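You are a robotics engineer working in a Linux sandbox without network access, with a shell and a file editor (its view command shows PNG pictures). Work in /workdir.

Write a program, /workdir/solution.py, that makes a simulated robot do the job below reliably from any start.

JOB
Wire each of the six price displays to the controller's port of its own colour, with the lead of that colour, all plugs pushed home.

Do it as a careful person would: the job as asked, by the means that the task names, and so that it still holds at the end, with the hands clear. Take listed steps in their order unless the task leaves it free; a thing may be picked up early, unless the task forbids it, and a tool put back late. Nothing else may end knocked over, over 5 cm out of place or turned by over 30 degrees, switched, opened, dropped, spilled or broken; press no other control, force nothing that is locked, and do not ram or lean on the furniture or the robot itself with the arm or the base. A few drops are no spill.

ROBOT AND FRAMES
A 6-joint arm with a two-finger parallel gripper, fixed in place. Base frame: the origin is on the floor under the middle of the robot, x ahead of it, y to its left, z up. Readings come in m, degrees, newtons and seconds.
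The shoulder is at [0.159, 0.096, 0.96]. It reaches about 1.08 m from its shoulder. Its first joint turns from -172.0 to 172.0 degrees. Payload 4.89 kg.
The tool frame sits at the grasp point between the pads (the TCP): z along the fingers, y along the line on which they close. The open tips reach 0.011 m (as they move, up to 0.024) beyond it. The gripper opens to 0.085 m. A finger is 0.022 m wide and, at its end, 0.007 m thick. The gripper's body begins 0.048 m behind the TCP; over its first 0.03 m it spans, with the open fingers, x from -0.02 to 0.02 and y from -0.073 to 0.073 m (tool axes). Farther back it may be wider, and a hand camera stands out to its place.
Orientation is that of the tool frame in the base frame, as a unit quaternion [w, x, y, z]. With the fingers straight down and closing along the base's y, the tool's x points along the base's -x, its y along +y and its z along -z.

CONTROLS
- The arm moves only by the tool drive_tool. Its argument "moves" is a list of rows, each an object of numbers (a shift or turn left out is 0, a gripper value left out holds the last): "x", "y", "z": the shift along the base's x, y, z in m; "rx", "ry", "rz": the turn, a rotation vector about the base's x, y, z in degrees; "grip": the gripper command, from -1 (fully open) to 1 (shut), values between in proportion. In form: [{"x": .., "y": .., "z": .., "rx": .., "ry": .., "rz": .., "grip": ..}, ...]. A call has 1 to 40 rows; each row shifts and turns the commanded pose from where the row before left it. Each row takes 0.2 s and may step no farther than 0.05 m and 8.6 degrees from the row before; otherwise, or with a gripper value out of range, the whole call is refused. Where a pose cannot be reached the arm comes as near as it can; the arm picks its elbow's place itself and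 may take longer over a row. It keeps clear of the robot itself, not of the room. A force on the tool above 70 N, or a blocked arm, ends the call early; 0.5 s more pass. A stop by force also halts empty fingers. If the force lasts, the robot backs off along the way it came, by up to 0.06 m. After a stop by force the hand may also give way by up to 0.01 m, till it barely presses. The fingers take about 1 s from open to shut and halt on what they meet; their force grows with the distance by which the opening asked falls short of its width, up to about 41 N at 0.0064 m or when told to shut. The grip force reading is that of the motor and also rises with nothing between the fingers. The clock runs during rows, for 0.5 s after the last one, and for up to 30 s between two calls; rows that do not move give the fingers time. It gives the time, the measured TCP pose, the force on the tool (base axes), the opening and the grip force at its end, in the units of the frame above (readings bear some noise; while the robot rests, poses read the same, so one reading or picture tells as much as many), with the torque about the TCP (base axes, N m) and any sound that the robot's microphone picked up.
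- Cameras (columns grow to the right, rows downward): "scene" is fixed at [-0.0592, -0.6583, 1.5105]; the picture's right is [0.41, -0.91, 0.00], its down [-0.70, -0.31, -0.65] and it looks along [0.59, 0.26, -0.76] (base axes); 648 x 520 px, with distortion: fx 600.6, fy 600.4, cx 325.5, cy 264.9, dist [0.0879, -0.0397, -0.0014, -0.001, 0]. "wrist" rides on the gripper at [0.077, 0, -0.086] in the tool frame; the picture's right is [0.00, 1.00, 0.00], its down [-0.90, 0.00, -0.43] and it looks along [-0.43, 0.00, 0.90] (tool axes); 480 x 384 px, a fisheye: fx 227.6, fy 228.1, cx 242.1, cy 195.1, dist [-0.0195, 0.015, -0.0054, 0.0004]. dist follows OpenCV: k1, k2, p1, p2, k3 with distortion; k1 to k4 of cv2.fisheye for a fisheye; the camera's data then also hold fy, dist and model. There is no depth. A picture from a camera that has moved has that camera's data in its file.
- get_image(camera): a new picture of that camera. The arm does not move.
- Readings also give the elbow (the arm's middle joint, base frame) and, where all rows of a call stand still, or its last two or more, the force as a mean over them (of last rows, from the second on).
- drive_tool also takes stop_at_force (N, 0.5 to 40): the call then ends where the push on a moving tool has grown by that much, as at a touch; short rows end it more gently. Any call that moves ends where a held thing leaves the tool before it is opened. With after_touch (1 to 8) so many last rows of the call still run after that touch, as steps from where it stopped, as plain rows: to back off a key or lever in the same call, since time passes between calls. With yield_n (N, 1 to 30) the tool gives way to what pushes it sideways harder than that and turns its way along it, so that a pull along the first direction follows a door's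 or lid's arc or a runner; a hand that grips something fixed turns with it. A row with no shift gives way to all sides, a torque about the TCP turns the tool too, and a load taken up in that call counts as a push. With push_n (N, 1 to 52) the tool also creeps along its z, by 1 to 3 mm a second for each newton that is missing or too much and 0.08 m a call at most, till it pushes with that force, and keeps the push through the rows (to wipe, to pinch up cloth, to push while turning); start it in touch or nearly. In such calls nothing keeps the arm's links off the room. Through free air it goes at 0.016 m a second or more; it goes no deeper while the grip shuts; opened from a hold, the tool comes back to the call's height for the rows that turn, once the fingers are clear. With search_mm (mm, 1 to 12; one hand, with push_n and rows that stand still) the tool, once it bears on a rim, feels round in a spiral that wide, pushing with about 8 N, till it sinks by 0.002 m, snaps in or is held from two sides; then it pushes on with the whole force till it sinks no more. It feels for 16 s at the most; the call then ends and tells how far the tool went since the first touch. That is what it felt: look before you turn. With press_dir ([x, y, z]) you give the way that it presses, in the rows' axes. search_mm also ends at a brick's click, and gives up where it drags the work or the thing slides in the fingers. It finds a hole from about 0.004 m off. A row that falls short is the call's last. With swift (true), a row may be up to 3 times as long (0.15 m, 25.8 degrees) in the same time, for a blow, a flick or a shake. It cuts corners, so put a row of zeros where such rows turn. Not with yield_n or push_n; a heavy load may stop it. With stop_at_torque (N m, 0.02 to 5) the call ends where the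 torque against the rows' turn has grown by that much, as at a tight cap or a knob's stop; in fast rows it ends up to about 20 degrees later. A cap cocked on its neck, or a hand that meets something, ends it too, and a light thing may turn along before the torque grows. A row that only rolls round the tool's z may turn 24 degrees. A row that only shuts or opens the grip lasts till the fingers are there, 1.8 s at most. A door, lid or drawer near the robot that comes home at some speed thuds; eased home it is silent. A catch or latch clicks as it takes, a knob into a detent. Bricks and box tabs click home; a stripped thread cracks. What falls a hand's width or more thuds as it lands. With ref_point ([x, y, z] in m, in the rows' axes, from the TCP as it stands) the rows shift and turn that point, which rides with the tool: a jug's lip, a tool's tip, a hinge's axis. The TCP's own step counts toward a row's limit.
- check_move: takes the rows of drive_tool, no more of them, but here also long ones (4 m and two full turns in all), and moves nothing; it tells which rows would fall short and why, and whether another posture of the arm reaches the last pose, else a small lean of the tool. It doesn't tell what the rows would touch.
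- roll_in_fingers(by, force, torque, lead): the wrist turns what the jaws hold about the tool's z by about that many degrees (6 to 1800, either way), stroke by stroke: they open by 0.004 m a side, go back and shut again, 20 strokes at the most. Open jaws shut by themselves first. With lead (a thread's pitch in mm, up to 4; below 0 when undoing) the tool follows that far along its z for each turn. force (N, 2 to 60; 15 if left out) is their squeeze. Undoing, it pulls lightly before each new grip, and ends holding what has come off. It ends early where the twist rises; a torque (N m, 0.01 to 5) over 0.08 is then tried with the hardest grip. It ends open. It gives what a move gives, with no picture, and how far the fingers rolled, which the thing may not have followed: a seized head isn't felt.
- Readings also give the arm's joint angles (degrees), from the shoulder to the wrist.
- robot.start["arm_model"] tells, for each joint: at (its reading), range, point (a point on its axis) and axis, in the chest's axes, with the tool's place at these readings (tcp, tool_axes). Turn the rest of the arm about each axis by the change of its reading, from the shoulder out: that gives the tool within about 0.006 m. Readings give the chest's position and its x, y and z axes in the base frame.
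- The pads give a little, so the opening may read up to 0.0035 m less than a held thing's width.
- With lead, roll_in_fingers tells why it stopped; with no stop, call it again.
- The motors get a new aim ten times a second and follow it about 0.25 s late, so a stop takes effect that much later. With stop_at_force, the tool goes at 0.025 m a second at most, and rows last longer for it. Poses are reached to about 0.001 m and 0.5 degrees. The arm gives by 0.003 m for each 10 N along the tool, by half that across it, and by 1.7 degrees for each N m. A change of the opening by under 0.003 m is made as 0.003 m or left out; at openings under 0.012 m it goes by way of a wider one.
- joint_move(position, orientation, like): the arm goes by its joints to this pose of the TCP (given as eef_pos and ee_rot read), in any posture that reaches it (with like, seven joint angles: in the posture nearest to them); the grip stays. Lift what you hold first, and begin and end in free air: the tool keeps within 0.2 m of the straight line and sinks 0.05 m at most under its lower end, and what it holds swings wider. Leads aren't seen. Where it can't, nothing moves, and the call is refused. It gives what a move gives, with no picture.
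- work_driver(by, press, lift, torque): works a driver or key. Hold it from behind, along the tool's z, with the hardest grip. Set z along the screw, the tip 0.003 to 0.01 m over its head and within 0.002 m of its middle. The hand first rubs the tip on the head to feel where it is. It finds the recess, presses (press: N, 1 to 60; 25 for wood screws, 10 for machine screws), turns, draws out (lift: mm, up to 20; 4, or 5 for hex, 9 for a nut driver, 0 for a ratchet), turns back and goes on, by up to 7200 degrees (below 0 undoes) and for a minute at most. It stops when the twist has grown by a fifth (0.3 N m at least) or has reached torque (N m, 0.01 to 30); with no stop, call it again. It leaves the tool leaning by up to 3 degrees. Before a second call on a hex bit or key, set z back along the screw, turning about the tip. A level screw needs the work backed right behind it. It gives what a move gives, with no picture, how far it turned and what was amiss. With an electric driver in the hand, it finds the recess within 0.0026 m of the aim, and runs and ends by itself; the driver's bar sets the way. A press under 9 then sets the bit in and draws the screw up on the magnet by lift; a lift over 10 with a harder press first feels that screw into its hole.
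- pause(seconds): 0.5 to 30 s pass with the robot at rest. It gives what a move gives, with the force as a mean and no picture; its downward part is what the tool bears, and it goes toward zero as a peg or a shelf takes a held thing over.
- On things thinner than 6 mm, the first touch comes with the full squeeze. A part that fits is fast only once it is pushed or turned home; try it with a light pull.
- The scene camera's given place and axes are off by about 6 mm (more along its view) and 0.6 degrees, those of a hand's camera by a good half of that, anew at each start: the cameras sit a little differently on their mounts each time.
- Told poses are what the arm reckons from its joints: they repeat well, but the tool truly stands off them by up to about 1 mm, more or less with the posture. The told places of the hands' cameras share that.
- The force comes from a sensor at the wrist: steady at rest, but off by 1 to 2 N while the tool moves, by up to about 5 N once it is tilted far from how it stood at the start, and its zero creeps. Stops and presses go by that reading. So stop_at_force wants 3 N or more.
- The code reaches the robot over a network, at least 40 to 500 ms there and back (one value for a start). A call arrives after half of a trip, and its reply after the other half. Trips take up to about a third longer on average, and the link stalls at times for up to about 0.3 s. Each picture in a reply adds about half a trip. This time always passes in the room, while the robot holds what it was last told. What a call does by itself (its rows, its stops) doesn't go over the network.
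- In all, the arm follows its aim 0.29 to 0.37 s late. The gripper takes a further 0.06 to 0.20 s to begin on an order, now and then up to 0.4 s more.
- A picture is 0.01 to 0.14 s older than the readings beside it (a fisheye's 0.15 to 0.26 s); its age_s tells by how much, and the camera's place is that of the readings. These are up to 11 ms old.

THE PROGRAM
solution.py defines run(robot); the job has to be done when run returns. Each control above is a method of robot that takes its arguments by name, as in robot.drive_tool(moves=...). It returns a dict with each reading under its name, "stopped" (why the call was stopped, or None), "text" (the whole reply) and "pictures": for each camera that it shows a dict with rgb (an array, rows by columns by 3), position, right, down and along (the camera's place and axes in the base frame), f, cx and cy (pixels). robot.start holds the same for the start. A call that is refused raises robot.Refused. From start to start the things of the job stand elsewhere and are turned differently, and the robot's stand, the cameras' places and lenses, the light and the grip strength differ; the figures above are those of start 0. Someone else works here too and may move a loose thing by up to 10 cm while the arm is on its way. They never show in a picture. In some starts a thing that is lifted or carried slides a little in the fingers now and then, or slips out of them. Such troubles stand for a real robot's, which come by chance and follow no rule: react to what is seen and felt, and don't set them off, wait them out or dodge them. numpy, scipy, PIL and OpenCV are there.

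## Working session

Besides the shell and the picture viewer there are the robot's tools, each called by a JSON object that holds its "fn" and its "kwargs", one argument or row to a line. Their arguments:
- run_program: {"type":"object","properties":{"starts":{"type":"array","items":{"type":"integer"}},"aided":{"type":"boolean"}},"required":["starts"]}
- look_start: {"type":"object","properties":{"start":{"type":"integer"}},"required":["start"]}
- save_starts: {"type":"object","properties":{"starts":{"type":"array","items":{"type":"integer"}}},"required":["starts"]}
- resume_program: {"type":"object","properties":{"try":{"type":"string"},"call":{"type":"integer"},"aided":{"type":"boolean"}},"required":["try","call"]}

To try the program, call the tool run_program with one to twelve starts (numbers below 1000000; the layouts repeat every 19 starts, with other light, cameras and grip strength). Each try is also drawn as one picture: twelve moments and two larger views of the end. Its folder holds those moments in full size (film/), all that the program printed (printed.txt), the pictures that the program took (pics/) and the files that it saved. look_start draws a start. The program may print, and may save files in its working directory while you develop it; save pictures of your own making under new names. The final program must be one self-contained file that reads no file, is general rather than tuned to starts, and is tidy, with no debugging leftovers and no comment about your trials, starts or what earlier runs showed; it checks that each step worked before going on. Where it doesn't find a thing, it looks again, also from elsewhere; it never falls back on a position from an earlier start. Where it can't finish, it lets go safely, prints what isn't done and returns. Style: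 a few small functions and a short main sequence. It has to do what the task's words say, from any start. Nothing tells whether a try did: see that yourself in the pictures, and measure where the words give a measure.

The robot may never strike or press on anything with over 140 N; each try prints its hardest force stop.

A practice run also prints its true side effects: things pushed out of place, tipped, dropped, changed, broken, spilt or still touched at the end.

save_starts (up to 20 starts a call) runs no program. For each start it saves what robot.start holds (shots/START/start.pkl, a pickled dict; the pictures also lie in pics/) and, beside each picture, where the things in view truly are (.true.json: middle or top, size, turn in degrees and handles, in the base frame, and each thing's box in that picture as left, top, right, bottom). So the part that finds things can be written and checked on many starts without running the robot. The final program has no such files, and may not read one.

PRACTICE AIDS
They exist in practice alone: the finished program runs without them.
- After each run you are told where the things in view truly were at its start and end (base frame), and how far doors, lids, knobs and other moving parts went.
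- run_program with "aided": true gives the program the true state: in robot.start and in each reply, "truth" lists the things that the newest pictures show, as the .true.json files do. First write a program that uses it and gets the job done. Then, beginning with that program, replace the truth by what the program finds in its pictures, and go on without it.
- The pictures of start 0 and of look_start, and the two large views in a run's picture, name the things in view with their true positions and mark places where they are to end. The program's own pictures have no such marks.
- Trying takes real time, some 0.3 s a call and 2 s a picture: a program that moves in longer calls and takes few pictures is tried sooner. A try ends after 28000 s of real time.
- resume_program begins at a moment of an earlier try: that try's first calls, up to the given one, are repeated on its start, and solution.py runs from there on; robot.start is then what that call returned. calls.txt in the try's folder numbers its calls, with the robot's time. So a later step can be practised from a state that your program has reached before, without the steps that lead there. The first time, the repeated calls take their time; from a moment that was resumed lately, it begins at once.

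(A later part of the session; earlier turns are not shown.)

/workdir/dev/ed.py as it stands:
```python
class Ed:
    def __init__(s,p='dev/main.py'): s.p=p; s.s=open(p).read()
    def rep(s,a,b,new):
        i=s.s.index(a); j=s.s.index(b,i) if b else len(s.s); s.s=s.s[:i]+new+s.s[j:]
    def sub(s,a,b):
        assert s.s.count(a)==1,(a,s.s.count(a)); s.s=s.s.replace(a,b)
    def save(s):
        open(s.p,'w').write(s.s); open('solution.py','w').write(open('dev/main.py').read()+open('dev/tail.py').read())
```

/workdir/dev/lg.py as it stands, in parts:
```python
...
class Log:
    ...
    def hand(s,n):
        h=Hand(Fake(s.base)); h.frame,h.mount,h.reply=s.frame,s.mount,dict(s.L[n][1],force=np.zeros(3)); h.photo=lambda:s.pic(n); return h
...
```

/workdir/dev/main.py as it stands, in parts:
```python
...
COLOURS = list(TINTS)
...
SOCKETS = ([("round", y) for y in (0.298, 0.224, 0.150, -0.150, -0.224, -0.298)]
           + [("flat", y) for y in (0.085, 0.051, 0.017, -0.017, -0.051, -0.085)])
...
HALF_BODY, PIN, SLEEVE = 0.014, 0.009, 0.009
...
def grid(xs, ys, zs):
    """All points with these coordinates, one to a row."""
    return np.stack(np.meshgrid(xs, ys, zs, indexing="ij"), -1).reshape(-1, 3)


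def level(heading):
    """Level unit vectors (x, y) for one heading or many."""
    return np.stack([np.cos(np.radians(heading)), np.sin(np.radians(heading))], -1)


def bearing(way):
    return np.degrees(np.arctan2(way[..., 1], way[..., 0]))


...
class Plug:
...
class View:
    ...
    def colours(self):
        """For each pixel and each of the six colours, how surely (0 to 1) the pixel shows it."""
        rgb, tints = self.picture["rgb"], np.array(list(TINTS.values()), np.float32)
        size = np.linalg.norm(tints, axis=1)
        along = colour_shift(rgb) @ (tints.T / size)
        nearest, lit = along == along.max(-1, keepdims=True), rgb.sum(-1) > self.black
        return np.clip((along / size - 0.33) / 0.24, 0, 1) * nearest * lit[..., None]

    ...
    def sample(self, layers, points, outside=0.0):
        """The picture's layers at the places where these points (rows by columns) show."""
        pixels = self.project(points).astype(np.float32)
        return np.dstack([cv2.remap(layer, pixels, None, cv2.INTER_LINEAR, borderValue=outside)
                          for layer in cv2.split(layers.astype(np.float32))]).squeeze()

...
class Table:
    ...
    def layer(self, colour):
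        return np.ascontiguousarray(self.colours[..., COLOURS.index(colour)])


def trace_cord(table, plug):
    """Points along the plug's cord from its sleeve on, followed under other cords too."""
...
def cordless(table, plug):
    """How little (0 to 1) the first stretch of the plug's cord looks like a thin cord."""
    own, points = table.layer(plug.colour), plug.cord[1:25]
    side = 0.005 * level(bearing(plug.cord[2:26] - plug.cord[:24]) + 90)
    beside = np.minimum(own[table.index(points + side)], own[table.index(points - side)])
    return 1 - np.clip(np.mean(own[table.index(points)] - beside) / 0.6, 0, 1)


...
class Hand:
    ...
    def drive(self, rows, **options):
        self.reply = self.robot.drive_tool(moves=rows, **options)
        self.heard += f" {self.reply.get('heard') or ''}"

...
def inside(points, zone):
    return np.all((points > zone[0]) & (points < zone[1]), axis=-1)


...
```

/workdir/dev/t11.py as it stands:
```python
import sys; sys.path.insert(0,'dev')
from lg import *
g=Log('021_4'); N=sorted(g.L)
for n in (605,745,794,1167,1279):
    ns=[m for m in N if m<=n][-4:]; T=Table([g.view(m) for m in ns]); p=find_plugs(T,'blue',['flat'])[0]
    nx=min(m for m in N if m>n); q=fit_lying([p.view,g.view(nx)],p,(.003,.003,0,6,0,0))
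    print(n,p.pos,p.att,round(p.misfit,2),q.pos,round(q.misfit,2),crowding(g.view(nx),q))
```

```bash
cd /workdir && python3 - <<'E'
import sys; sys.path.insert(0,'dev')
from ed import Ed
e=Ed()
e.sub('''    colours, blind = view.colours[pixels[:, 1], pixels[:, 0]], view.blind[pixels[:, 1], pixels[:, 0]]
''','''    colours, blind = (layer[pixels[:, 1], pixels[:, 0]] for layer in (view.colours, view.blind))
''')
e.sub('''"""Weights that pick out a plug with its cord, from above at 1 mm a pixel, for every 10 degrees."""''','''"""For every 10 degrees, weights that pick out a plug from above, at 1 mm a cell."""''')
e.sub('''        layers = sum(view.sample(np.dstack([view.colours, view.bare]), self.cells)
                     * ((self.source == k) & ~self.blind)[..., None] for k, view in enumerate(views))''','''        layers = sum(view.sample(np.dstack([view.colours, view.bare]), self.cells)
                     * ((self.source == k) & ~self.blind)[..., None]
                     for k, view in enumerate(views))''')
e.sub('''        likeliest.cord = trace_cord(table, likeliest)
        doubt = 0.5 * cordless(table, likeliest)
        options.append([replace(fit, misfit=fit.misfit + doubt, cord=likeliest.cord) for fit in fits])
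        pairs = linear_sum_assignment([[np.tanh(3 * fit.misfit) for fit in fits] for fits in options])
        chosen = [options[row][column] for row, column in zip(*pairs)]''','''        cord = trace_cord(table, likeliest)
        doubt = 0.5 * cordless(table.layer(colour), table, cord)
        options.append([replace(fit, misfit=fit.misfit + doubt, cord=cord) for fit in fits])
        costs = [[np.tanh(3 * fit.misfit) for fit in option] for option in options]
        chosen = [options[row][column] for row, column in zip(*linear_sum_assignment(costs))]'''.replace("cordless(table.layer(colour), table, cord)","cordless(table, colour, cord)"))
e.rep('def cordless(','    beside =','''def cordless(table, colour, cord):
    """How little (0 to 1) the first stretch of this path looks like a thin cord."""
    own, points = table.layer(colour), cord[1:25]
    side = 0.005 * level(bearing(cord[2:26] - cord[:24]) + 90)
''')
e.sub('''    return np.concatenate([grid(x * edge[::3], y * edge, [z]) for x, y, z in zip(long, wide, heights)]
                          + [grid((-0.097, -0.077, -0.055), (-0.02, 0, 0.02), (0.068, 0.09, 0.11))])''','''    body = [grid(x * edge[::3], y * edge, [z]) for x, y, z in zip(long, wide, heights)]
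    camera = grid((-0.097, -0.077, -0.055), (-0.02, 0, 0.02), (0.068, 0.09, 0.11))
    return np.concatenate([*body, camera])''')
e.rep('''    in_sight = -180 < row''','''    ys, zs = (step''','''    over_fingers = -180 < row < 25 and np.hypot(column, row) < 215
    between_fingers = abs(column) < 55 and -157 < row < 117
    if not (over_fingers or between_fingers) or np.linalg.norm(way) > min(0.28, 2.5 * way[0]):
        return None
    step, half = 0.00025, np.array((36, 22) if kind == "flat" else (24, 24))
    across, up = step * np.mgrid[-half[0]:half[0] + 1, -half[1]:half[1] + 1]
    rim = ((abs(across) > 0.0068) | (abs(up) > 0.003) if kind == "flat"
           else np.hypot(across, up) > 0.0032)
''')
e.sub('''        for (kind, y), k in zip(SOCKETS[group], colours):
            seats[COLOURS[k], kind] = Plug(COLOURS[k], kind, np.array([-HALF_BODY, y, 0]), np.zeros(3))
''','''        for (kind, y), k in zip(SOCKETS[group], colours):
            seat = Plug(COLOURS[k], kind, np.array([-HALF_BODY, y, 0]), np.zeros(3))
            seats[seat.name] = seat
''')
e.sub('''    near = cv2.polylines(np.zeros(table.SIZE, np.uint8), [line[::-1].T.astype(np.int32)], False, 1, 24)
''','''    near = np.zeros(table.SIZE, np.uint8)
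    cv2.polylines(near, [line[::-1].T.astype(np.int32)], False, 1, 24)
''')
e.sub('''    hand.drive([row] * 4, push_n=22, press_dir=turn[:, 0].tolist(), ref_point=pin.tolist(), **options)
''','''    hand.drive([row] * 4, push_n=22, press_dir=turn[:, 0].tolist(), ref_point=pin.tolist(),
               **options)
''')
e.sub('''def inside(points, zone):
    return np.all((points > zone[0]) & (points < zone[1]), axis=-1)


''','')
e.sub('''def ring(x, radius''','''def in_zone(points, zone):
    return np.all((points > zone[0]) & (points < zone[1]), axis=-1)


def ring(x, radius''')
e.s=e.s.replace('~inside(','~in_zone(').replace('allowed = inside(','allowed = in_zone(')
e.sub('''MOST_TRIES = 80
''','''MOST_TRIES = 80  # at taking a plug or its cord, over the whole job
''')
e.save()
E
awk 'length>100' dev/main.py; grep -n "inside(" dev/main.py; python3 dev/t11.py | head -2; cp solution.py dev/sol027.py
```

```text
605 [-0.161 -0.001 -0.03 ] [39.276  0.     0.   ] 0.18 [-0.16   0.001 -0.03 ] 0.2 (np.float32(0.16326928), np.float32(114.42169))
745 [-0.213 -0.022 -0.03 ] [54.927  0.     0.   ] 0.17 [-0.211 -0.021 -0.03 ] 0.18 (np.float32(0.0), np.float32(0.0))
```

{"fn": "run_program", "kwargs": {
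  "starts": [34,119,144,21,22,28,38,23]
}}

```text
start 34: the program ran to its end; ended at 1822 s after 1193 calls; force stops 0; side effects: none; picture: runs/027_start34/film.png
truly, at the start (base frame, m): red lead middle [0.595, -0.402, 0.743]; red flat plug middle [0.673, -0.493, 0.746], turned -150.0 degrees; red round plug middle [0.636, -0.516, 0.746], turned -154.0 degrees; orange lead middle [0.716, -0.433, 0.742]; orange flat plug middle [0.793, -0.526, 0.745], turned -145.0 degrees; orange round plug middle [0.754, -0.548, 0.746], turned -156.0 degrees; yellow lead middle [0.423, -0.417, 0.742]; yellow flat plug middle [0.451, -0.535, 0.745], turned -177.0 degrees; yellow round plug middle [0.407, -0.538, 0.746], turned -177.0 degrees; green lead middle [0.215, -0.402, 0.742]; green flat plug middle [0.206, -0.523, 0.745], turned 165.0 degrees; green round plug middle [0.163, -0.512, 0.746], turned 165.0 degrees; blue lead middle [0.598, -0.453, 0.743]; blue flat plug middle [0.609, -0.578, 0.745], turned 167.0 degrees; blue round plug middle [0.562, -0.562, 0.746], turned -174.0 degrees; purple lead middle [0.326, -0.389, 0.742]
truly, at the end (base frame, m): red lead middle [0.666, -0.531, 0.763]; red flat plug middle [0.516, -0.606, 0.776], turned 179.0 degrees; red round plug middle [0.763, -0.607, 0.776], turned 180.0 degrees; orange lead middle [0.583, -0.525, 0.76]; orange flat plug middle [0.482, -0.606, 0.776], turned 180.0 degrees; orange round plug middle [0.689, -0.607, 0.776], turned -180.0 degrees; yellow lead middle [0.614, -0.504, 0.761]; yellow flat plug middle [0.55, -0.606, 0.776], turned 180.0 degrees; yellow round plug middle [0.615, -0.607, 0.776], turned 180.0 degrees; green lead middle [0.426, -0.554, 0.761];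 green flat plug middle [0.414, -0.606, 0.776], turned -180.0 degrees; green round plug middle [0.315, -0.607, 0.776], turned 180.0 degrees; blue lead middle [0.319, -0.495, 0.754]; blue flat plug middle [0.38, -0.606, 0.776], turned -180.0 degrees; blue round plug middle [0.241, -0.607, 0.776], turned 180.0 degrees; purple lead middle [0.31, -0.516, 0.754]

start 119: the program ran to its end; ended at 1399 s after 878 calls; force stops 0; side effects: none; picture: runs/027_start119/film.png
truly, at the start (base frame, m): red lead middle [0.718, -0.459, 0.742]; red flat plug middle [0.723, -0.58, 0.745], turned 172.0 degrees; red round plug middle [0.68, -0.574, 0.746], turned 172.0 degrees; orange lead middle [0.785, -0.396, 0.742]; orange flat plug middle [0.793, -0.517, 0.745], turned 174.0 degrees; orange round plug middle [0.749, -0.512, 0.746], turned 174.0 degrees; yellow lead middle [0.459, -0.414, 0.742]; yellow flat plug middle [0.451, -0.535, 0.745], turned 166.0 degrees; yellow round plug middle [0.408, -0.524, 0.746], turned 166.0 degrees; green lead middle [0.178, -0.41, 0.742]; green flat plug middle [0.261, -0.498, 0.745], turned -147.0 degrees; green round plug middle [0.225, -0.522, 0.746], turned -147.0 degrees; blue lead middle [0.612, -0.447, 0.742]; blue flat plug middle [0.585, -0.565, 0.745], turned 157.0 degrees; blue round plug middle [0.545, -0.547, 0.746], turned 157.0 degrees; purple lead middle [0.36, -0.452, 0.742]
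truly, at the end (base frame, m): red lead middle [0.693, -0.513, 0.761]; red flat plug middle [0.566, -0.606, 0.776], turned 179.0 degrees; red round plug middle [0.813, -0.607, 0.776], turned 0.0 degrees; orange lead middle [0.633, -0.524, 0.766]; orange flat plug middle [0.532, -0.606, 0.776], turned 180.0 degrees; orange round plug middle [0.739, -0.606, 0.775], turned 179.0 degrees; yellow lead middle [0.637, -0.498, 0.753]; yellow flat plug middle [0.6, -0.606, 0.776], turned 180.0 degrees; yellow round plug middle [0.665, -0.606, 0.775], turned -179.0 degrees; green lead middle [0.412, -0.49, 0.757]; green flat plug middle [0.464, -0.607, 0.776], turned -180.0 degrees; green round plug middle [0.365, -0.607, 0.776], turned -180.0 degrees; blue lead middle [0.359, -0.493, 0.758]; blue flat plug middle [0.43, -0.606, 0.776], turned -180.0 degrees; blue round plug middle [0.291, -0.607, 0.776], turned 180.0 degrees; purple lead middle [0.359, -0.515, 0.757]

start 144: the program ran to its end; ended at 1717 s after 1049 calls; force stops 0; side effects: none; picture: runs/027_start144/film.png
truly, at the start (base frame, m): red lead middle [0.339, -0.389, 0.742]; red flat plug middle [0.393, -0.498, 0.745], turned -164.0 degrees; red round plug middle [0.35, -0.51, 0.746], turned -164.0 degrees; orange lead middle [0.474, -0.357, 0.742]; orange flat plug middle [0.558, -0.445, 0.745], turned -146.0 degrees; orange round plug middle [0.521, -0.469, 0.746], turned -146.0 degrees; yellow lead middle [0.17, -0.65, 0.742]; yellow flat plug middle [0.288, -0.672, 0.745], turned -110.0 degrees; yellow round plug middle [0.273, -0.714, 0.746], turned -112.0 degrees; green lead middle [0.034, -0.728, 0.742]; green flat plug middle [0.125, -0.808, 0.745], turned -142.0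 degrees; green round plug middle [0.091, -0.835, 0.746], turned -142.0 degrees; blue lead middle [0.245, -0.555, 0.742]; blue flat plug middle [0.36, -0.594, 0.745], turned -120.0 degrees; blue round plug middle [0.338, -0.633, 0.746], turned -120.0 degrees; purple lead middle [0.116, -0.663, 0.744]
truly, at the end (base frame, m): red lead middle [0.43, -0.516, 0.76]; red flat plug middle [0.405, -0.665, 0.776], turned -136.0 degrees; red round plug middle [0.578, -0.491, 0.776], turned -132.0 degrees; orange lead middle [0.384, -0.539, 0.764]; orange flat plug middle [0.381, -0.689, 0.776], turned -135.0 degrees; orange round plug middle [0.527, -0.543, 0.775], turned 45.0 degrees; yellow lead middle [0.385, -0.531, 0.756]; yellow flat plug middle [0.429, -0.641, 0.776], turned -135.0 degrees; yellow round plug middle [0.475, -0.595, 0.776], turned -135.0 degrees; green lead middle [0.217, -0.687, 0.76]; green flat plug middle [0.332, -0.737, 0.776], turned -135.0 degrees; green round plug middle [0.263, -0.807, 0.776], turned -135.0 degrees; blue lead middle [0.181, -0.729, 0.755]; blue flat plug middle [0.308, -0.761, 0.775], turned -134.0 degrees; blue round plug middle [0.21, -0.86, 0.776], turned -135.0 degrees; purple lead middle [0.211, -0.737, 0.76]

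start 21: the program ran to its end; ended at 1782 s after 1216 calls; force stops 0; side effects: none; picture: runs/027_start21/film.png
truly, at the start (base frame, m): red lead middle [0.242, 0.758, 0.742]; red flat plug middle [0.36, 0.731, 0.745], turned -113.0 degrees; red round plug middle [0.343, 0.69, 0.746], turned -113.0 degrees; orange lead middle [0.369, 0.825, 0.742]; orange flat plug middle [0.476, 0.768, 0.745], turned -128.0 degrees; orange round plug middle [0.449, 0.734, 0.746], turned -128.0 degrees; yellow lead middle [0.298, 0.469, 0.742]; yellow flat plug middle [0.408, 0.519, 0.745], turned -76.0 degrees; yellow round plug middle [0.419, 0.476, 0.746], turned -76.0 degrees; green lead middle [0.33, 0.286, 0.743]; green flat plug middle [0.449, 0.277, 0.745], turned -105.0 degrees; green round plug middle [0.441, 0.233, 0.746], turned -106.0 degrees; blue lead middle [0.333, 0.596, 0.742]; blue flat plug middle [0.454, 0.609, 0.745], turned -95.0 degrees; blue round plug middle [0.45, 0.565, 0.746], turned -95.0 degrees; purple lead middle [0.327, 0.35, 0.743]
truly, at the end (base frame, m): red lead middle [0.417, 0.72, 0.757]; red flat plug middle [0.506, 0.616, 0.775], turned -91.0 degrees; red round plug middle [0.507, 0.863, 0.776], turned -89.0 degrees; orange lead middle [0.42, 0.688, 0.758]; orange flat plug middle [0.506, 0.582, 0.777], turned -90.0 degrees; orange round plug middle [0.507, 0.789, 0.776], turned -90.0 degrees; yellow lead middle [0.398, 0.699, 0.76]; yellow flat plug middle [0.506, 0.65, 0.776], turned -90.0 degrees; yellow round plug middle [0.507, 0.715, 0.776], turned -90.0 degrees; green lead middle [0.405, 0.42, 0.757]; green flat plug middle [0.507, 0.514, 0.776], turned -90.0 degrees; green round plug middle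 [0.507, 0.415, 0.776], turned -89.0 degrees; blue lead middle [0.406, 0.373, 0.757]; blue flat plug middle [0.506, 0.479, 0.776], turned -89.0 degrees; blue round plug middle [0.507, 0.341, 0.776], turned -90.0 degrees; purple lead middle [0.424, 0.408, 0.768]

start 22: the program ran to its end; ended at 1334 s after 776 calls; force stops 0; side effects: none; picture: runs/027_start22/film.png
truly, at the start (base frame, m): red lead middle [0.644, 0.249, 0.742]; red flat plug middle [0.759, 0.286, 0.745], turned -83.0 degrees; red round plug middle [0.765, 0.242, 0.746], turned -83.0 degrees; orange lead middle [0.597, 0.348, 0.742]; orange flat plug middle [0.71, 0.392, 0.745], turned -79.0 degrees; orange round plug middle [0.719, 0.349, 0.746], turned -79.0 degrees; yellow lead middle [0.592, 0.095, 0.742]; yellow flat plug middle [0.711, 0.116, 0.745], turned -90.0 degrees; yellow round plug middle [0.711, 0.072, 0.746], turned -90.0 degrees; green lead middle [0.583, -0.103, 0.743]; green flat plug middle [0.706, -0.108, 0.745], turned -106.0 degrees; green round plug middle [0.691, -0.156, 0.746], turned -99.0 degrees; blue lead middle [0.661, 0.188, 0.742]; blue flat plug middle [0.781, 0.202, 0.745], turned -93.0 degrees; blue round plug middle [0.778, 0.158, 0.746], turned -93.0 degrees; purple lead middle [0.577, -0.102, 0.744]
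truly, at the end (base frame, m): red lead middle [0.727, 0.285, 0.762]; red flat plug middle [0.806, 0.167, 0.776], turned -90.0 degrees; red round plug middle [0.807, 0.413, 0.776], turned -90.0 degrees; orange lead middle [0.734, 0.238, 0.761]; orange flat plug middle [0.806, 0.132, 0.776], turned -90.0 degrees; orange round plug middle [0.807, 0.339, 0.776], turned -89.0 degrees; yellow lead middle [0.698, 0.249, 0.761]; yellow flat plug middle [0.806, 0.2, 0.776], turned -90.0 degrees; yellow round plug middle [0.807, 0.265, 0.776], turned -90.0 degrees; green lead middle [0.724, 0.071, 0.76]; green flat plug middle [0.806, 0.064, 0.776], turned -90.0 degrees; green round plug middle [0.806, -0.034, 0.776], turned -93.0 degrees; blue lead middle [0.694, -0.031, 0.756]; blue flat plug middle [0.806, 0.031, 0.776], turned -90.0 degrees; blue round plug middle [0.807, -0.108, 0.776], turned -92.0 degrees; purple lead middle [0.715, -0.041, 0.757]

start 28: the program ran to its end; ended at 1180 s after 729 calls; force stops 0; side effects: none; picture: runs/027_start28/film.png
truly, at the start (base frame, m): red lead middle [0.484, -0.306, 0.742]; red flat plug middle [0.525, -0.42, 0.745], turned -171.0 degrees; red round plug middle [0.482, -0.427, 0.746], turned -171.0 degrees; orange lead middle [0.574, -0.381, 0.742]; orange flat plug middle [0.615, -0.495, 0.745], turned -170.0 degrees; orange round plug middle [0.572, -0.503, 0.746], turned -170.0 degrees; yellow lead middle [0.304, -0.351, 0.742]; yellow flat plug middle [0.33, -0.469, 0.745], turned -178.0 degrees; yellow round plug middle [0.286, -0.471, 0.746], turned -178.0 degrees; green lead middle [0.061, -0.403, 0.742]; green flat plug middle [0.109, -0.514, 0.745], turned -167.0 degrees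; green round plug middle [0.066, -0.524, 0.746], turned -167.0 degrees; blue lead middle [0.462, -0.372, 0.744]; blue flat plug middle [0.465, -0.496, 0.745], turned 149.0 degrees; blue round plug middle [0.427, -0.474, 0.746], turned 149.0 degrees; purple lead middle [0.231, -0.367, 0.742]
truly, at the end (base frame, m): red lead middle [0.534, -0.473, 0.76]; red flat plug middle [0.416, -0.556, 0.776], turned 180.0 degrees; red round plug middle [0.663, -0.557, 0.776], turned 180.0 degrees; orange lead middle [0.457, -0.503, 0.784]; orange flat plug middle [0.382, -0.556, 0.775], turned 180.0 degrees; orange round plug middle [0.588, -0.557, 0.776], turned -178.0 degrees; yellow lead middle [0.48, -0.447, 0.754]; yellow flat plug middle [0.45, -0.556, 0.776], turned 180.0 degrees; yellow round plug middle [0.515, -0.557, 0.776], turned -180.0 degrees; green lead middle [0.26, -0.441, 0.755]; green flat plug middle [0.314, -0.556, 0.776], turned -180.0 degrees; green round plug middle [0.215, -0.557, 0.775], turned 180.0 degrees; blue lead middle [0.192, -0.448, 0.758]; blue flat plug middle [0.28, -0.556, 0.776], turned -180.0 degrees; blue round plug middle [0.141, -0.557, 0.776], turned 180.0 degrees; purple lead middle [0.209, -0.465, 0.759]

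start 38: the program ran to its end; ended at 2113 s after 1414 calls; force stops 0; side effects: none; picture: runs/027_start38/film.png
truly, at the start (base frame, m): red lead middle [0.707, -0.385, 0.744]; red flat plug middle [0.663, -0.496, 0.746], turned 148.0 degrees; red round plug middle [0.624, -0.474, 0.746], turned 148.0 degrees; orange lead middle [0.705, -0.457, 0.743]; orange flat plug middle [0.746, -0.57, 0.745], turned -172.0 degrees; orange round plug middle [0.703, -0.579, 0.746], turned -169.0 degrees; yellow lead middle [0.551, -0.41, 0.743]; yellow flat plug middle [0.504, -0.52, 0.745], turned 153.0 degrees; yellow round plug middle [0.469, -0.499, 0.746], turned 145.0 degrees; green lead middle [0.182, -0.381, 0.742]; green flat plug middle [0.264, -0.47, 0.745], turned -148.0 degrees; green round plug middle [0.227, -0.493, 0.746], turned -148.0 degrees; blue lead middle [0.618, -0.45, 0.743]; blue flat plug middle [0.651, -0.567, 0.745], turned -173.0 degrees; blue round plug middle [0.609, -0.57, 0.746], turned 179.0 degrees; purple lead middle [0.44, -0.437, 0.742]
truly, at the end (base frame, m): red lead middle [0.665, -0.522, 0.759]; red flat plug middle [0.566, -0.606, 0.776], turned -180.0 degrees; red round plug middle [0.812, -0.606, 0.776], turned 1.0 degrees; orange lead middle [0.66, -0.525, 0.767]; orange flat plug middle [0.532, -0.606, 0.776], turned 180.0 degrees; orange round plug middle [0.739, -0.607, 0.776], turned 0.0 degrees; yellow lead middle [0.679, -0.515, 0.764]; yellow flat plug middle [0.6, -0.606, 0.776], turned 0.0 degrees; yellow round plug middle [0.665, -0.607, 0.776], turned 0.0 degrees; green lead middle [0.41, -0.49, 0.757]; green flat plug middle [0.464, -0.607, 0.776], turned -180.0 degrees; green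 round plug middle [0.365, -0.607, 0.776], turned -180.0 degrees; blue lead middle [0.366, -0.493, 0.757]; blue flat plug middle [0.43, -0.606, 0.776], turned 180.0 degrees; blue round plug middle [0.291, -0.607, 0.776], turned -180.0 degrees; purple lead middle [0.354, -0.516, 0.757]

start 23: the program ran to its end; ended at 1877 s after 1014 calls; force stops 0; side effects: none; picture: runs/027_start23/film.png
truly, at the start (base frame, m): red lead middle [0.587, -0.396, 0.742]; red flat plug middle [0.666, -0.487, 0.745], turned -149.0 degrees; red round plug middle [0.629, -0.51, 0.746], turned -149.0 degrees; orange lead middle [0.683, -0.397, 0.742]; orange flat plug middle [0.756, -0.493, 0.745], turned -153.0 degrees; orange round plug middle [0.717, -0.513, 0.746], turned -153.0 degrees; yellow lead middle [0.386, -0.349, 0.743]; yellow flat plug middle [0.399, -0.463, 0.745], turned 176.0 degrees; yellow round plug middle [0.359, -0.473, 0.746], turned 176.0 degrees; green lead middle [0.215, -0.305, 0.743]; green flat plug middle [0.216, -0.427, 0.746], turned 170.0 degrees; green round plug middle [0.173, -0.419, 0.746], turned 171.0 degrees; blue lead middle [0.444, -0.374, 0.743]; blue flat plug middle [0.492, -0.486, 0.745], turned -165.0 degrees; blue round plug middle [0.452, -0.492, 0.746], turned -172.0 degrees; purple lead middle [0.261, -0.411, 0.742]
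truly, at the end (base frame, m): red lead middle [0.635, -0.469, 0.758]; red flat plug middle [0.516, -0.556, 0.776], turned 180.0 degrees; red round plug middle [0.762, -0.556, 0.775], turned -178.0 degrees; orange lead middle [0.597, -0.458, 0.768]; orange flat plug middle [0.482, -0.556, 0.776], turned 180.0 degrees; orange round plug middle [0.689, -0.557, 0.776], turned -180.0 degrees; yellow lead middle [0.531, -0.458, 0.759]; yellow flat plug middle [0.549, -0.556, 0.776], turned -176.0 degrees; yellow round plug middle [0.614, -0.556, 0.776], turned -176.0 degrees; green lead middle [0.34, -0.445, 0.755]; green flat plug middle [0.414, -0.556, 0.776], turned -180.0 degrees; green round plug middle [0.314, -0.556, 0.776], turned -178.0 degrees; blue lead middle [0.29, -0.485, 0.777]; blue flat plug middle [0.38, -0.556, 0.776], turned 0.0 degrees; blue round plug middle [0.241, -0.557, 0.776], turned 1.0 degrees; purple lead middle [0.318, -0.475, 0.765]
```

```bash
cd /workdir; wc dev/main.py; python3 dev/brief.py 027 | head -150
```

```text
 1199  6949 55770 dev/main.py
== 027_start119  yf yr pf pr gf gr br bf
454 or(-108,234,-7) m.05 C@461[-111.8,234.6,42.6]2.1 !came down on something
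478 or(-108,234,-7) m.04 g11.2 h(1,-0.2,-4) S !it has slipped
525 or(-20,220,4) m.12 TOW(-107,217)>(-211,277) g2.9
569 of(-108,280,-3) m.19 !by it doesn't lie free
589 of(-108,279,-3) m.20 !by it doesn't lie free
608 of(-108,280,-3) m.17 TOW(-200,300)>(-298,317) g2.6 rf
706 rr(-85,158,-3) m.03 g11.5 h(2,0.5,-5) S+ P stop
757 or(-172,280,4) m.04 stop g11.2 h(1,0.3,-5) S+ of
869 inspect  n=12
end 878|1399
== 027_start144  pf pr br bf rf rr
343 yf(-93,-37,31) m.10 g16.3 stop stop C@353[-94.6,-39.8,-0.2]9.5 !its cord is caught
371 yf(-86,-29,28) m.05 g16.7 stop stop C@381[-89.2,-30.9,-2.8]3.1 !its cord is caught
399 yf(-89,-28,32) m.07 TOW(-129,-49)>(-185,-69) g2.7
440 inspect pf-0.1/3.3 n=6 g16 P
470 inspect rr0.0/-0.3 n=6 g11.2 P
500 inspect rr0.2/-0.0 n=6 g11.2 P
530 inspect  n=6 yf
592 inspect  n=7
600 yr(-70,-72,-25) m.06 stop g11.6 C@618[-88.1,-35.7,50.1]2.0 !its cord is caught C@621[-88.0,-34.8,50.6]2.9
641 yr(-86,-38,-26) m.07 g11.2 C@657[-99.8,-29.9,50.5]5.1 !its cord is caught stop
679 yr(-96,-55,-33) m.05 TOW(-146,-22)>(-215,18) stop g2.7
722 inspect  n=7 yr
787 inspect  n=8 gf gr of
962 or(-65,249,22) m.05 g11.6 C@972[-67.2,248.3,-5.8]2.4 !its cord is caught
990 or(-68,250,23) m.04 g11.6 h(4,-0.2,-4) S P P+ P
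1040 inspect  n=12
end 1049|1716
== 027_start21  br bf rf rr
242 of(-45,204,-39) m.03 g15.9 C@269[-104.6,59.5,47.0]3.2 !its cord is caught stop or
337 of(-80,52,-50) m.05 TOW(-105,89)>(-116,148) g2.7 of yf
472 yr(-101,-84,-39) m.06 stop g11.1 h(-0,0.4,-5) S+ P stop gf gr
638 pr(-79,-192,-11) m.03 g11.6 !s badly in the fingers stop pr
724 pf(-79,-202,44) m1.00
734 pf(-77,-198,46) m1.00 TOW(-102,-224)>(-217,-320) g1.6 C@751[-132.4,-250.2,3.3]2.4 C@759[-139.0,-252.1,32.7]3.2
778 inspect pr-0.2/-0.8 n=11 g11.1 P
808 inspect  n=11
816 pf(-63,-210,41) m.03 TOW(-139,-223)>(-219,-223) stop g1.6 stop C@828[-140.2,-222.6,2.6]4.1
848 pf(-63,-210,40) m.03 TOW(-135,-227)>(-215,-227) stop g1.6 C@859[-137.2,-226.3,3.4]4.5
883 inspect  n=11
891 pf(-63,-210,40) m.12 TOW(-202,-205)>(-228,-352) stop g1.6
943 inspect gf0.3/6.7 n=11 g15.9 P
973 inspect  n=11
981 pf(-74,-294,36) m.25 stop !came down on something
1010 inspect  n=11
1018 pf(-72,-298,30) m.21 stop g16.5 stop stop C@1028[-76.7,-299.6,-3.9]4.1 !its cord is caught
1050 inspect  n=11
1058 pf(-70,-299,19) m.20 TOW(-113,-313)>(-198,-344) stop g1.6
1102 inspect  n=11 pf
1178 inspect pr-0.3/-1.7 n=12 g11.1 P
1207 inspect  n=12
end 1216|1782
== 027_start22  pf pr
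130 br(-41,43,-4) m.03 g11.5 h(2,1.2,-5) S P+ P stop bf or of rf rr yf yr gr
604 gf(-109,-225,-46) m.16 !by it doesn't lie free
623 gf(-110,-225,-46) m.17 TOW(-175,-88)>(-160,0) g2.1 C@636[-173.9,-80.8,2.4]3.9
656 gf(-109,-224,-49) m.17 TOW(-147,-68)>(-161,11) g2.1 C@681[-165.2,11.3,-4.9]3.6
701 inspect  n=11
709 gf(-163,-151,-110) m.04 g16 h(3,1.4,-4) S P P P P P+ P
767 inspect  n=12
end 776|1333
== 027_start23  rf
81 rr(-93,141,73) m.04 g11.5 h(1,0.1,-5) S P+ P yf yr gf gr br
408 bf(-29,18,63) m.14 TOW(-68,-82)>(-138,-204) g1.3
455 bf(-138,57,98) m.03 g16 C@474[-130.2,-1.5,49.7]3.4 !its cord is caught stop
499 bf(-106,-10,15) m.04 g19.3 !t hold it by its sides
526 bf(-109,-7,14) m.04 TOW(-172,-33)>(-267,-88) g2.3
569 bf(-235,-28,106) m.03 g18 !t hold it by its sides
596 bf(-237,-28,107) m.04 g18.4 !t hold it by its sides
623 bf(-238,-29,109) m.04 TOW(-226,-67)>(-212,-104) g1.3 bf
707 pr(-39,-186,20) m.03 g11.5 !s badly in the fingers stop pr
795 pf(-22,-168,1) m.03 TOW(-172,-205)>(-210,-308) stop g1.6 pf or of
1005 inspect  n=12
end 1014|1876
== 027_start28  yf yr gf gr pf pr br bf or of
555 rf(-152,160,7) m.04 g16 h(4,-0.2,-6) S h(4,-0.4,-6) S+ P
620 rr(-139,126,84) m.06 TOW(-143,82)>(-155,13) g2.8 rr
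720 inspect  n=12
end 729|1180
== 027_start34  pf pr br bf or of
354 rf(-135,48,69) m.08 g15.9 !s badly in the fingers
393 rf(-130,51,5) m.10 g15.9 !s badly in the fingers
430 rf(-129,52,6) m.08 TOW(-218,57)>(-312,91) g2.4
472 rf(-216,75,-4) m.24 !by it doesn't lie free
491 rf(-216,75,-5) m.26 !by it doesn't lie free
511 rf(-217,75,-6) m.24 TOW(-275,86)>(-308,125) stop g2.7 rf
599 rr(-105,-1,-9) m.03 stop !came down on something
624 rr(-104,-1,-8) m.04 stop !came down on something
649 rr(-104,-1,-9) m.05 TOW(-139,5)>(-188,14) stop g2.7 rr yf
795 yr(-86,-61,19) m.26 !by it doesn't lie free
815 yr(-86,-61,19) m.28 !by it doesn't lie free
835 yr(-86,-60,20) m.27 TOW(-148,-66)>(-228,-66) stop g2.4 yr gr
982 gf(-93,-251,-36) m.16 TOW(-142,-216)>(-217,-189) g1.9
1021 gf(-194,-245,-77) m.13 stop g11.1 g11.1 POP@1047 !t hold it by its sides
1075 inspect  n=10 gr gf
1184 inspect  n=12
end 1193|1822
== 027_start38  pf pr
130 rf(-124,149,-33) m.05 g16 h(2,0.5,-6) S P P P P+ P stop
183 rr(-147,105,-39) m.03 g11.5 h(2,0.5,-4) S+ P stop stop C@224[-12.2,288.5,26.6]0.8
243 inspect  n=4
251 br(-50,93,2) m.04 g11.5 C@271[-77.4,33.8,48.7]2.9 !its cord is caught stop
291 bf(-54,136,9) m.04 g16 C@313[-88.3,46.6,47.5]2.3 !its cord is caught
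335 br(-84,38,-10) m.03 g11.2 h(1,0.6,-5) S !it has slipped
399 bf(-87,71,43) m.03 g16 C@416[-101.1,44.8,49.4]3.5 !its cord is caught POP@419 C@420[-112.7,43.2,49.9]0.9 stop
444 inspect  n=3 rf
498 yf(-124,-42,-8) m.14 TOW(-235,8)>(-321,58) stop g2.4
539 yr(-225,-5,-40) m.27 !by it doesn't lie free gf gr
663 br(-13,-220,-0) m.11 TOW(-67,-212)>(-136,-200) g1.6 C@673[-67.5,-212.6,-9.9]3.2
692 yr(-223,-6,-40) m.27 !by it doesn't lie free yf
762 yr(-207,-12,-58) m.04 TOW(-221,39)>(-238,86) stop g1.9
798 yr(-268,38,-144) m.04 TOW(-243,56)>(-184,67) stop g1.9
835 yr(-210,45,-146) m.04 TOW(-180,66)>(-143,79) g1.9
869 yr(-174,39,-132) m.05 TOW(-107,166)>(-86,222) g2.4
906 yr(-131,76,-118) m.08 g11.2 h(2,0.4,-6) S+ P stop stop C@942[-12.5,150.1,28.3]1.7
961 inspect  n=8
969 bf(-136,43,57) m.03 TOW(-156,14)>(-187,-12) g2.9
1007 inspect  n=8 bf
1068 inspect  n=9
1076 br(-12,-217,-4) m.14 TOW(-46,-213)>(-112,-189) stop g7.7 !ingers missed its cord
1105 inspect  n=9 br
1164 inspect  n=10 or
1220 of(-22,248,-38) m.04 TOW(-114,242)>(-198,211) g2.4 C@1231[-114.3,241.5,3.5]2.9
1251 of(-22,248,-38) m.04 TOW(-104,248)>(-194,248) g2.4 C@1262[-105.9,248.2,2.5]4.7
1281 of(-22,248,-39) m.04 TOW(-113,285)>(-241,308) g2.9
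1331 inspect  n=11 of
1405 inspect  n=12
end 1414|2112
```

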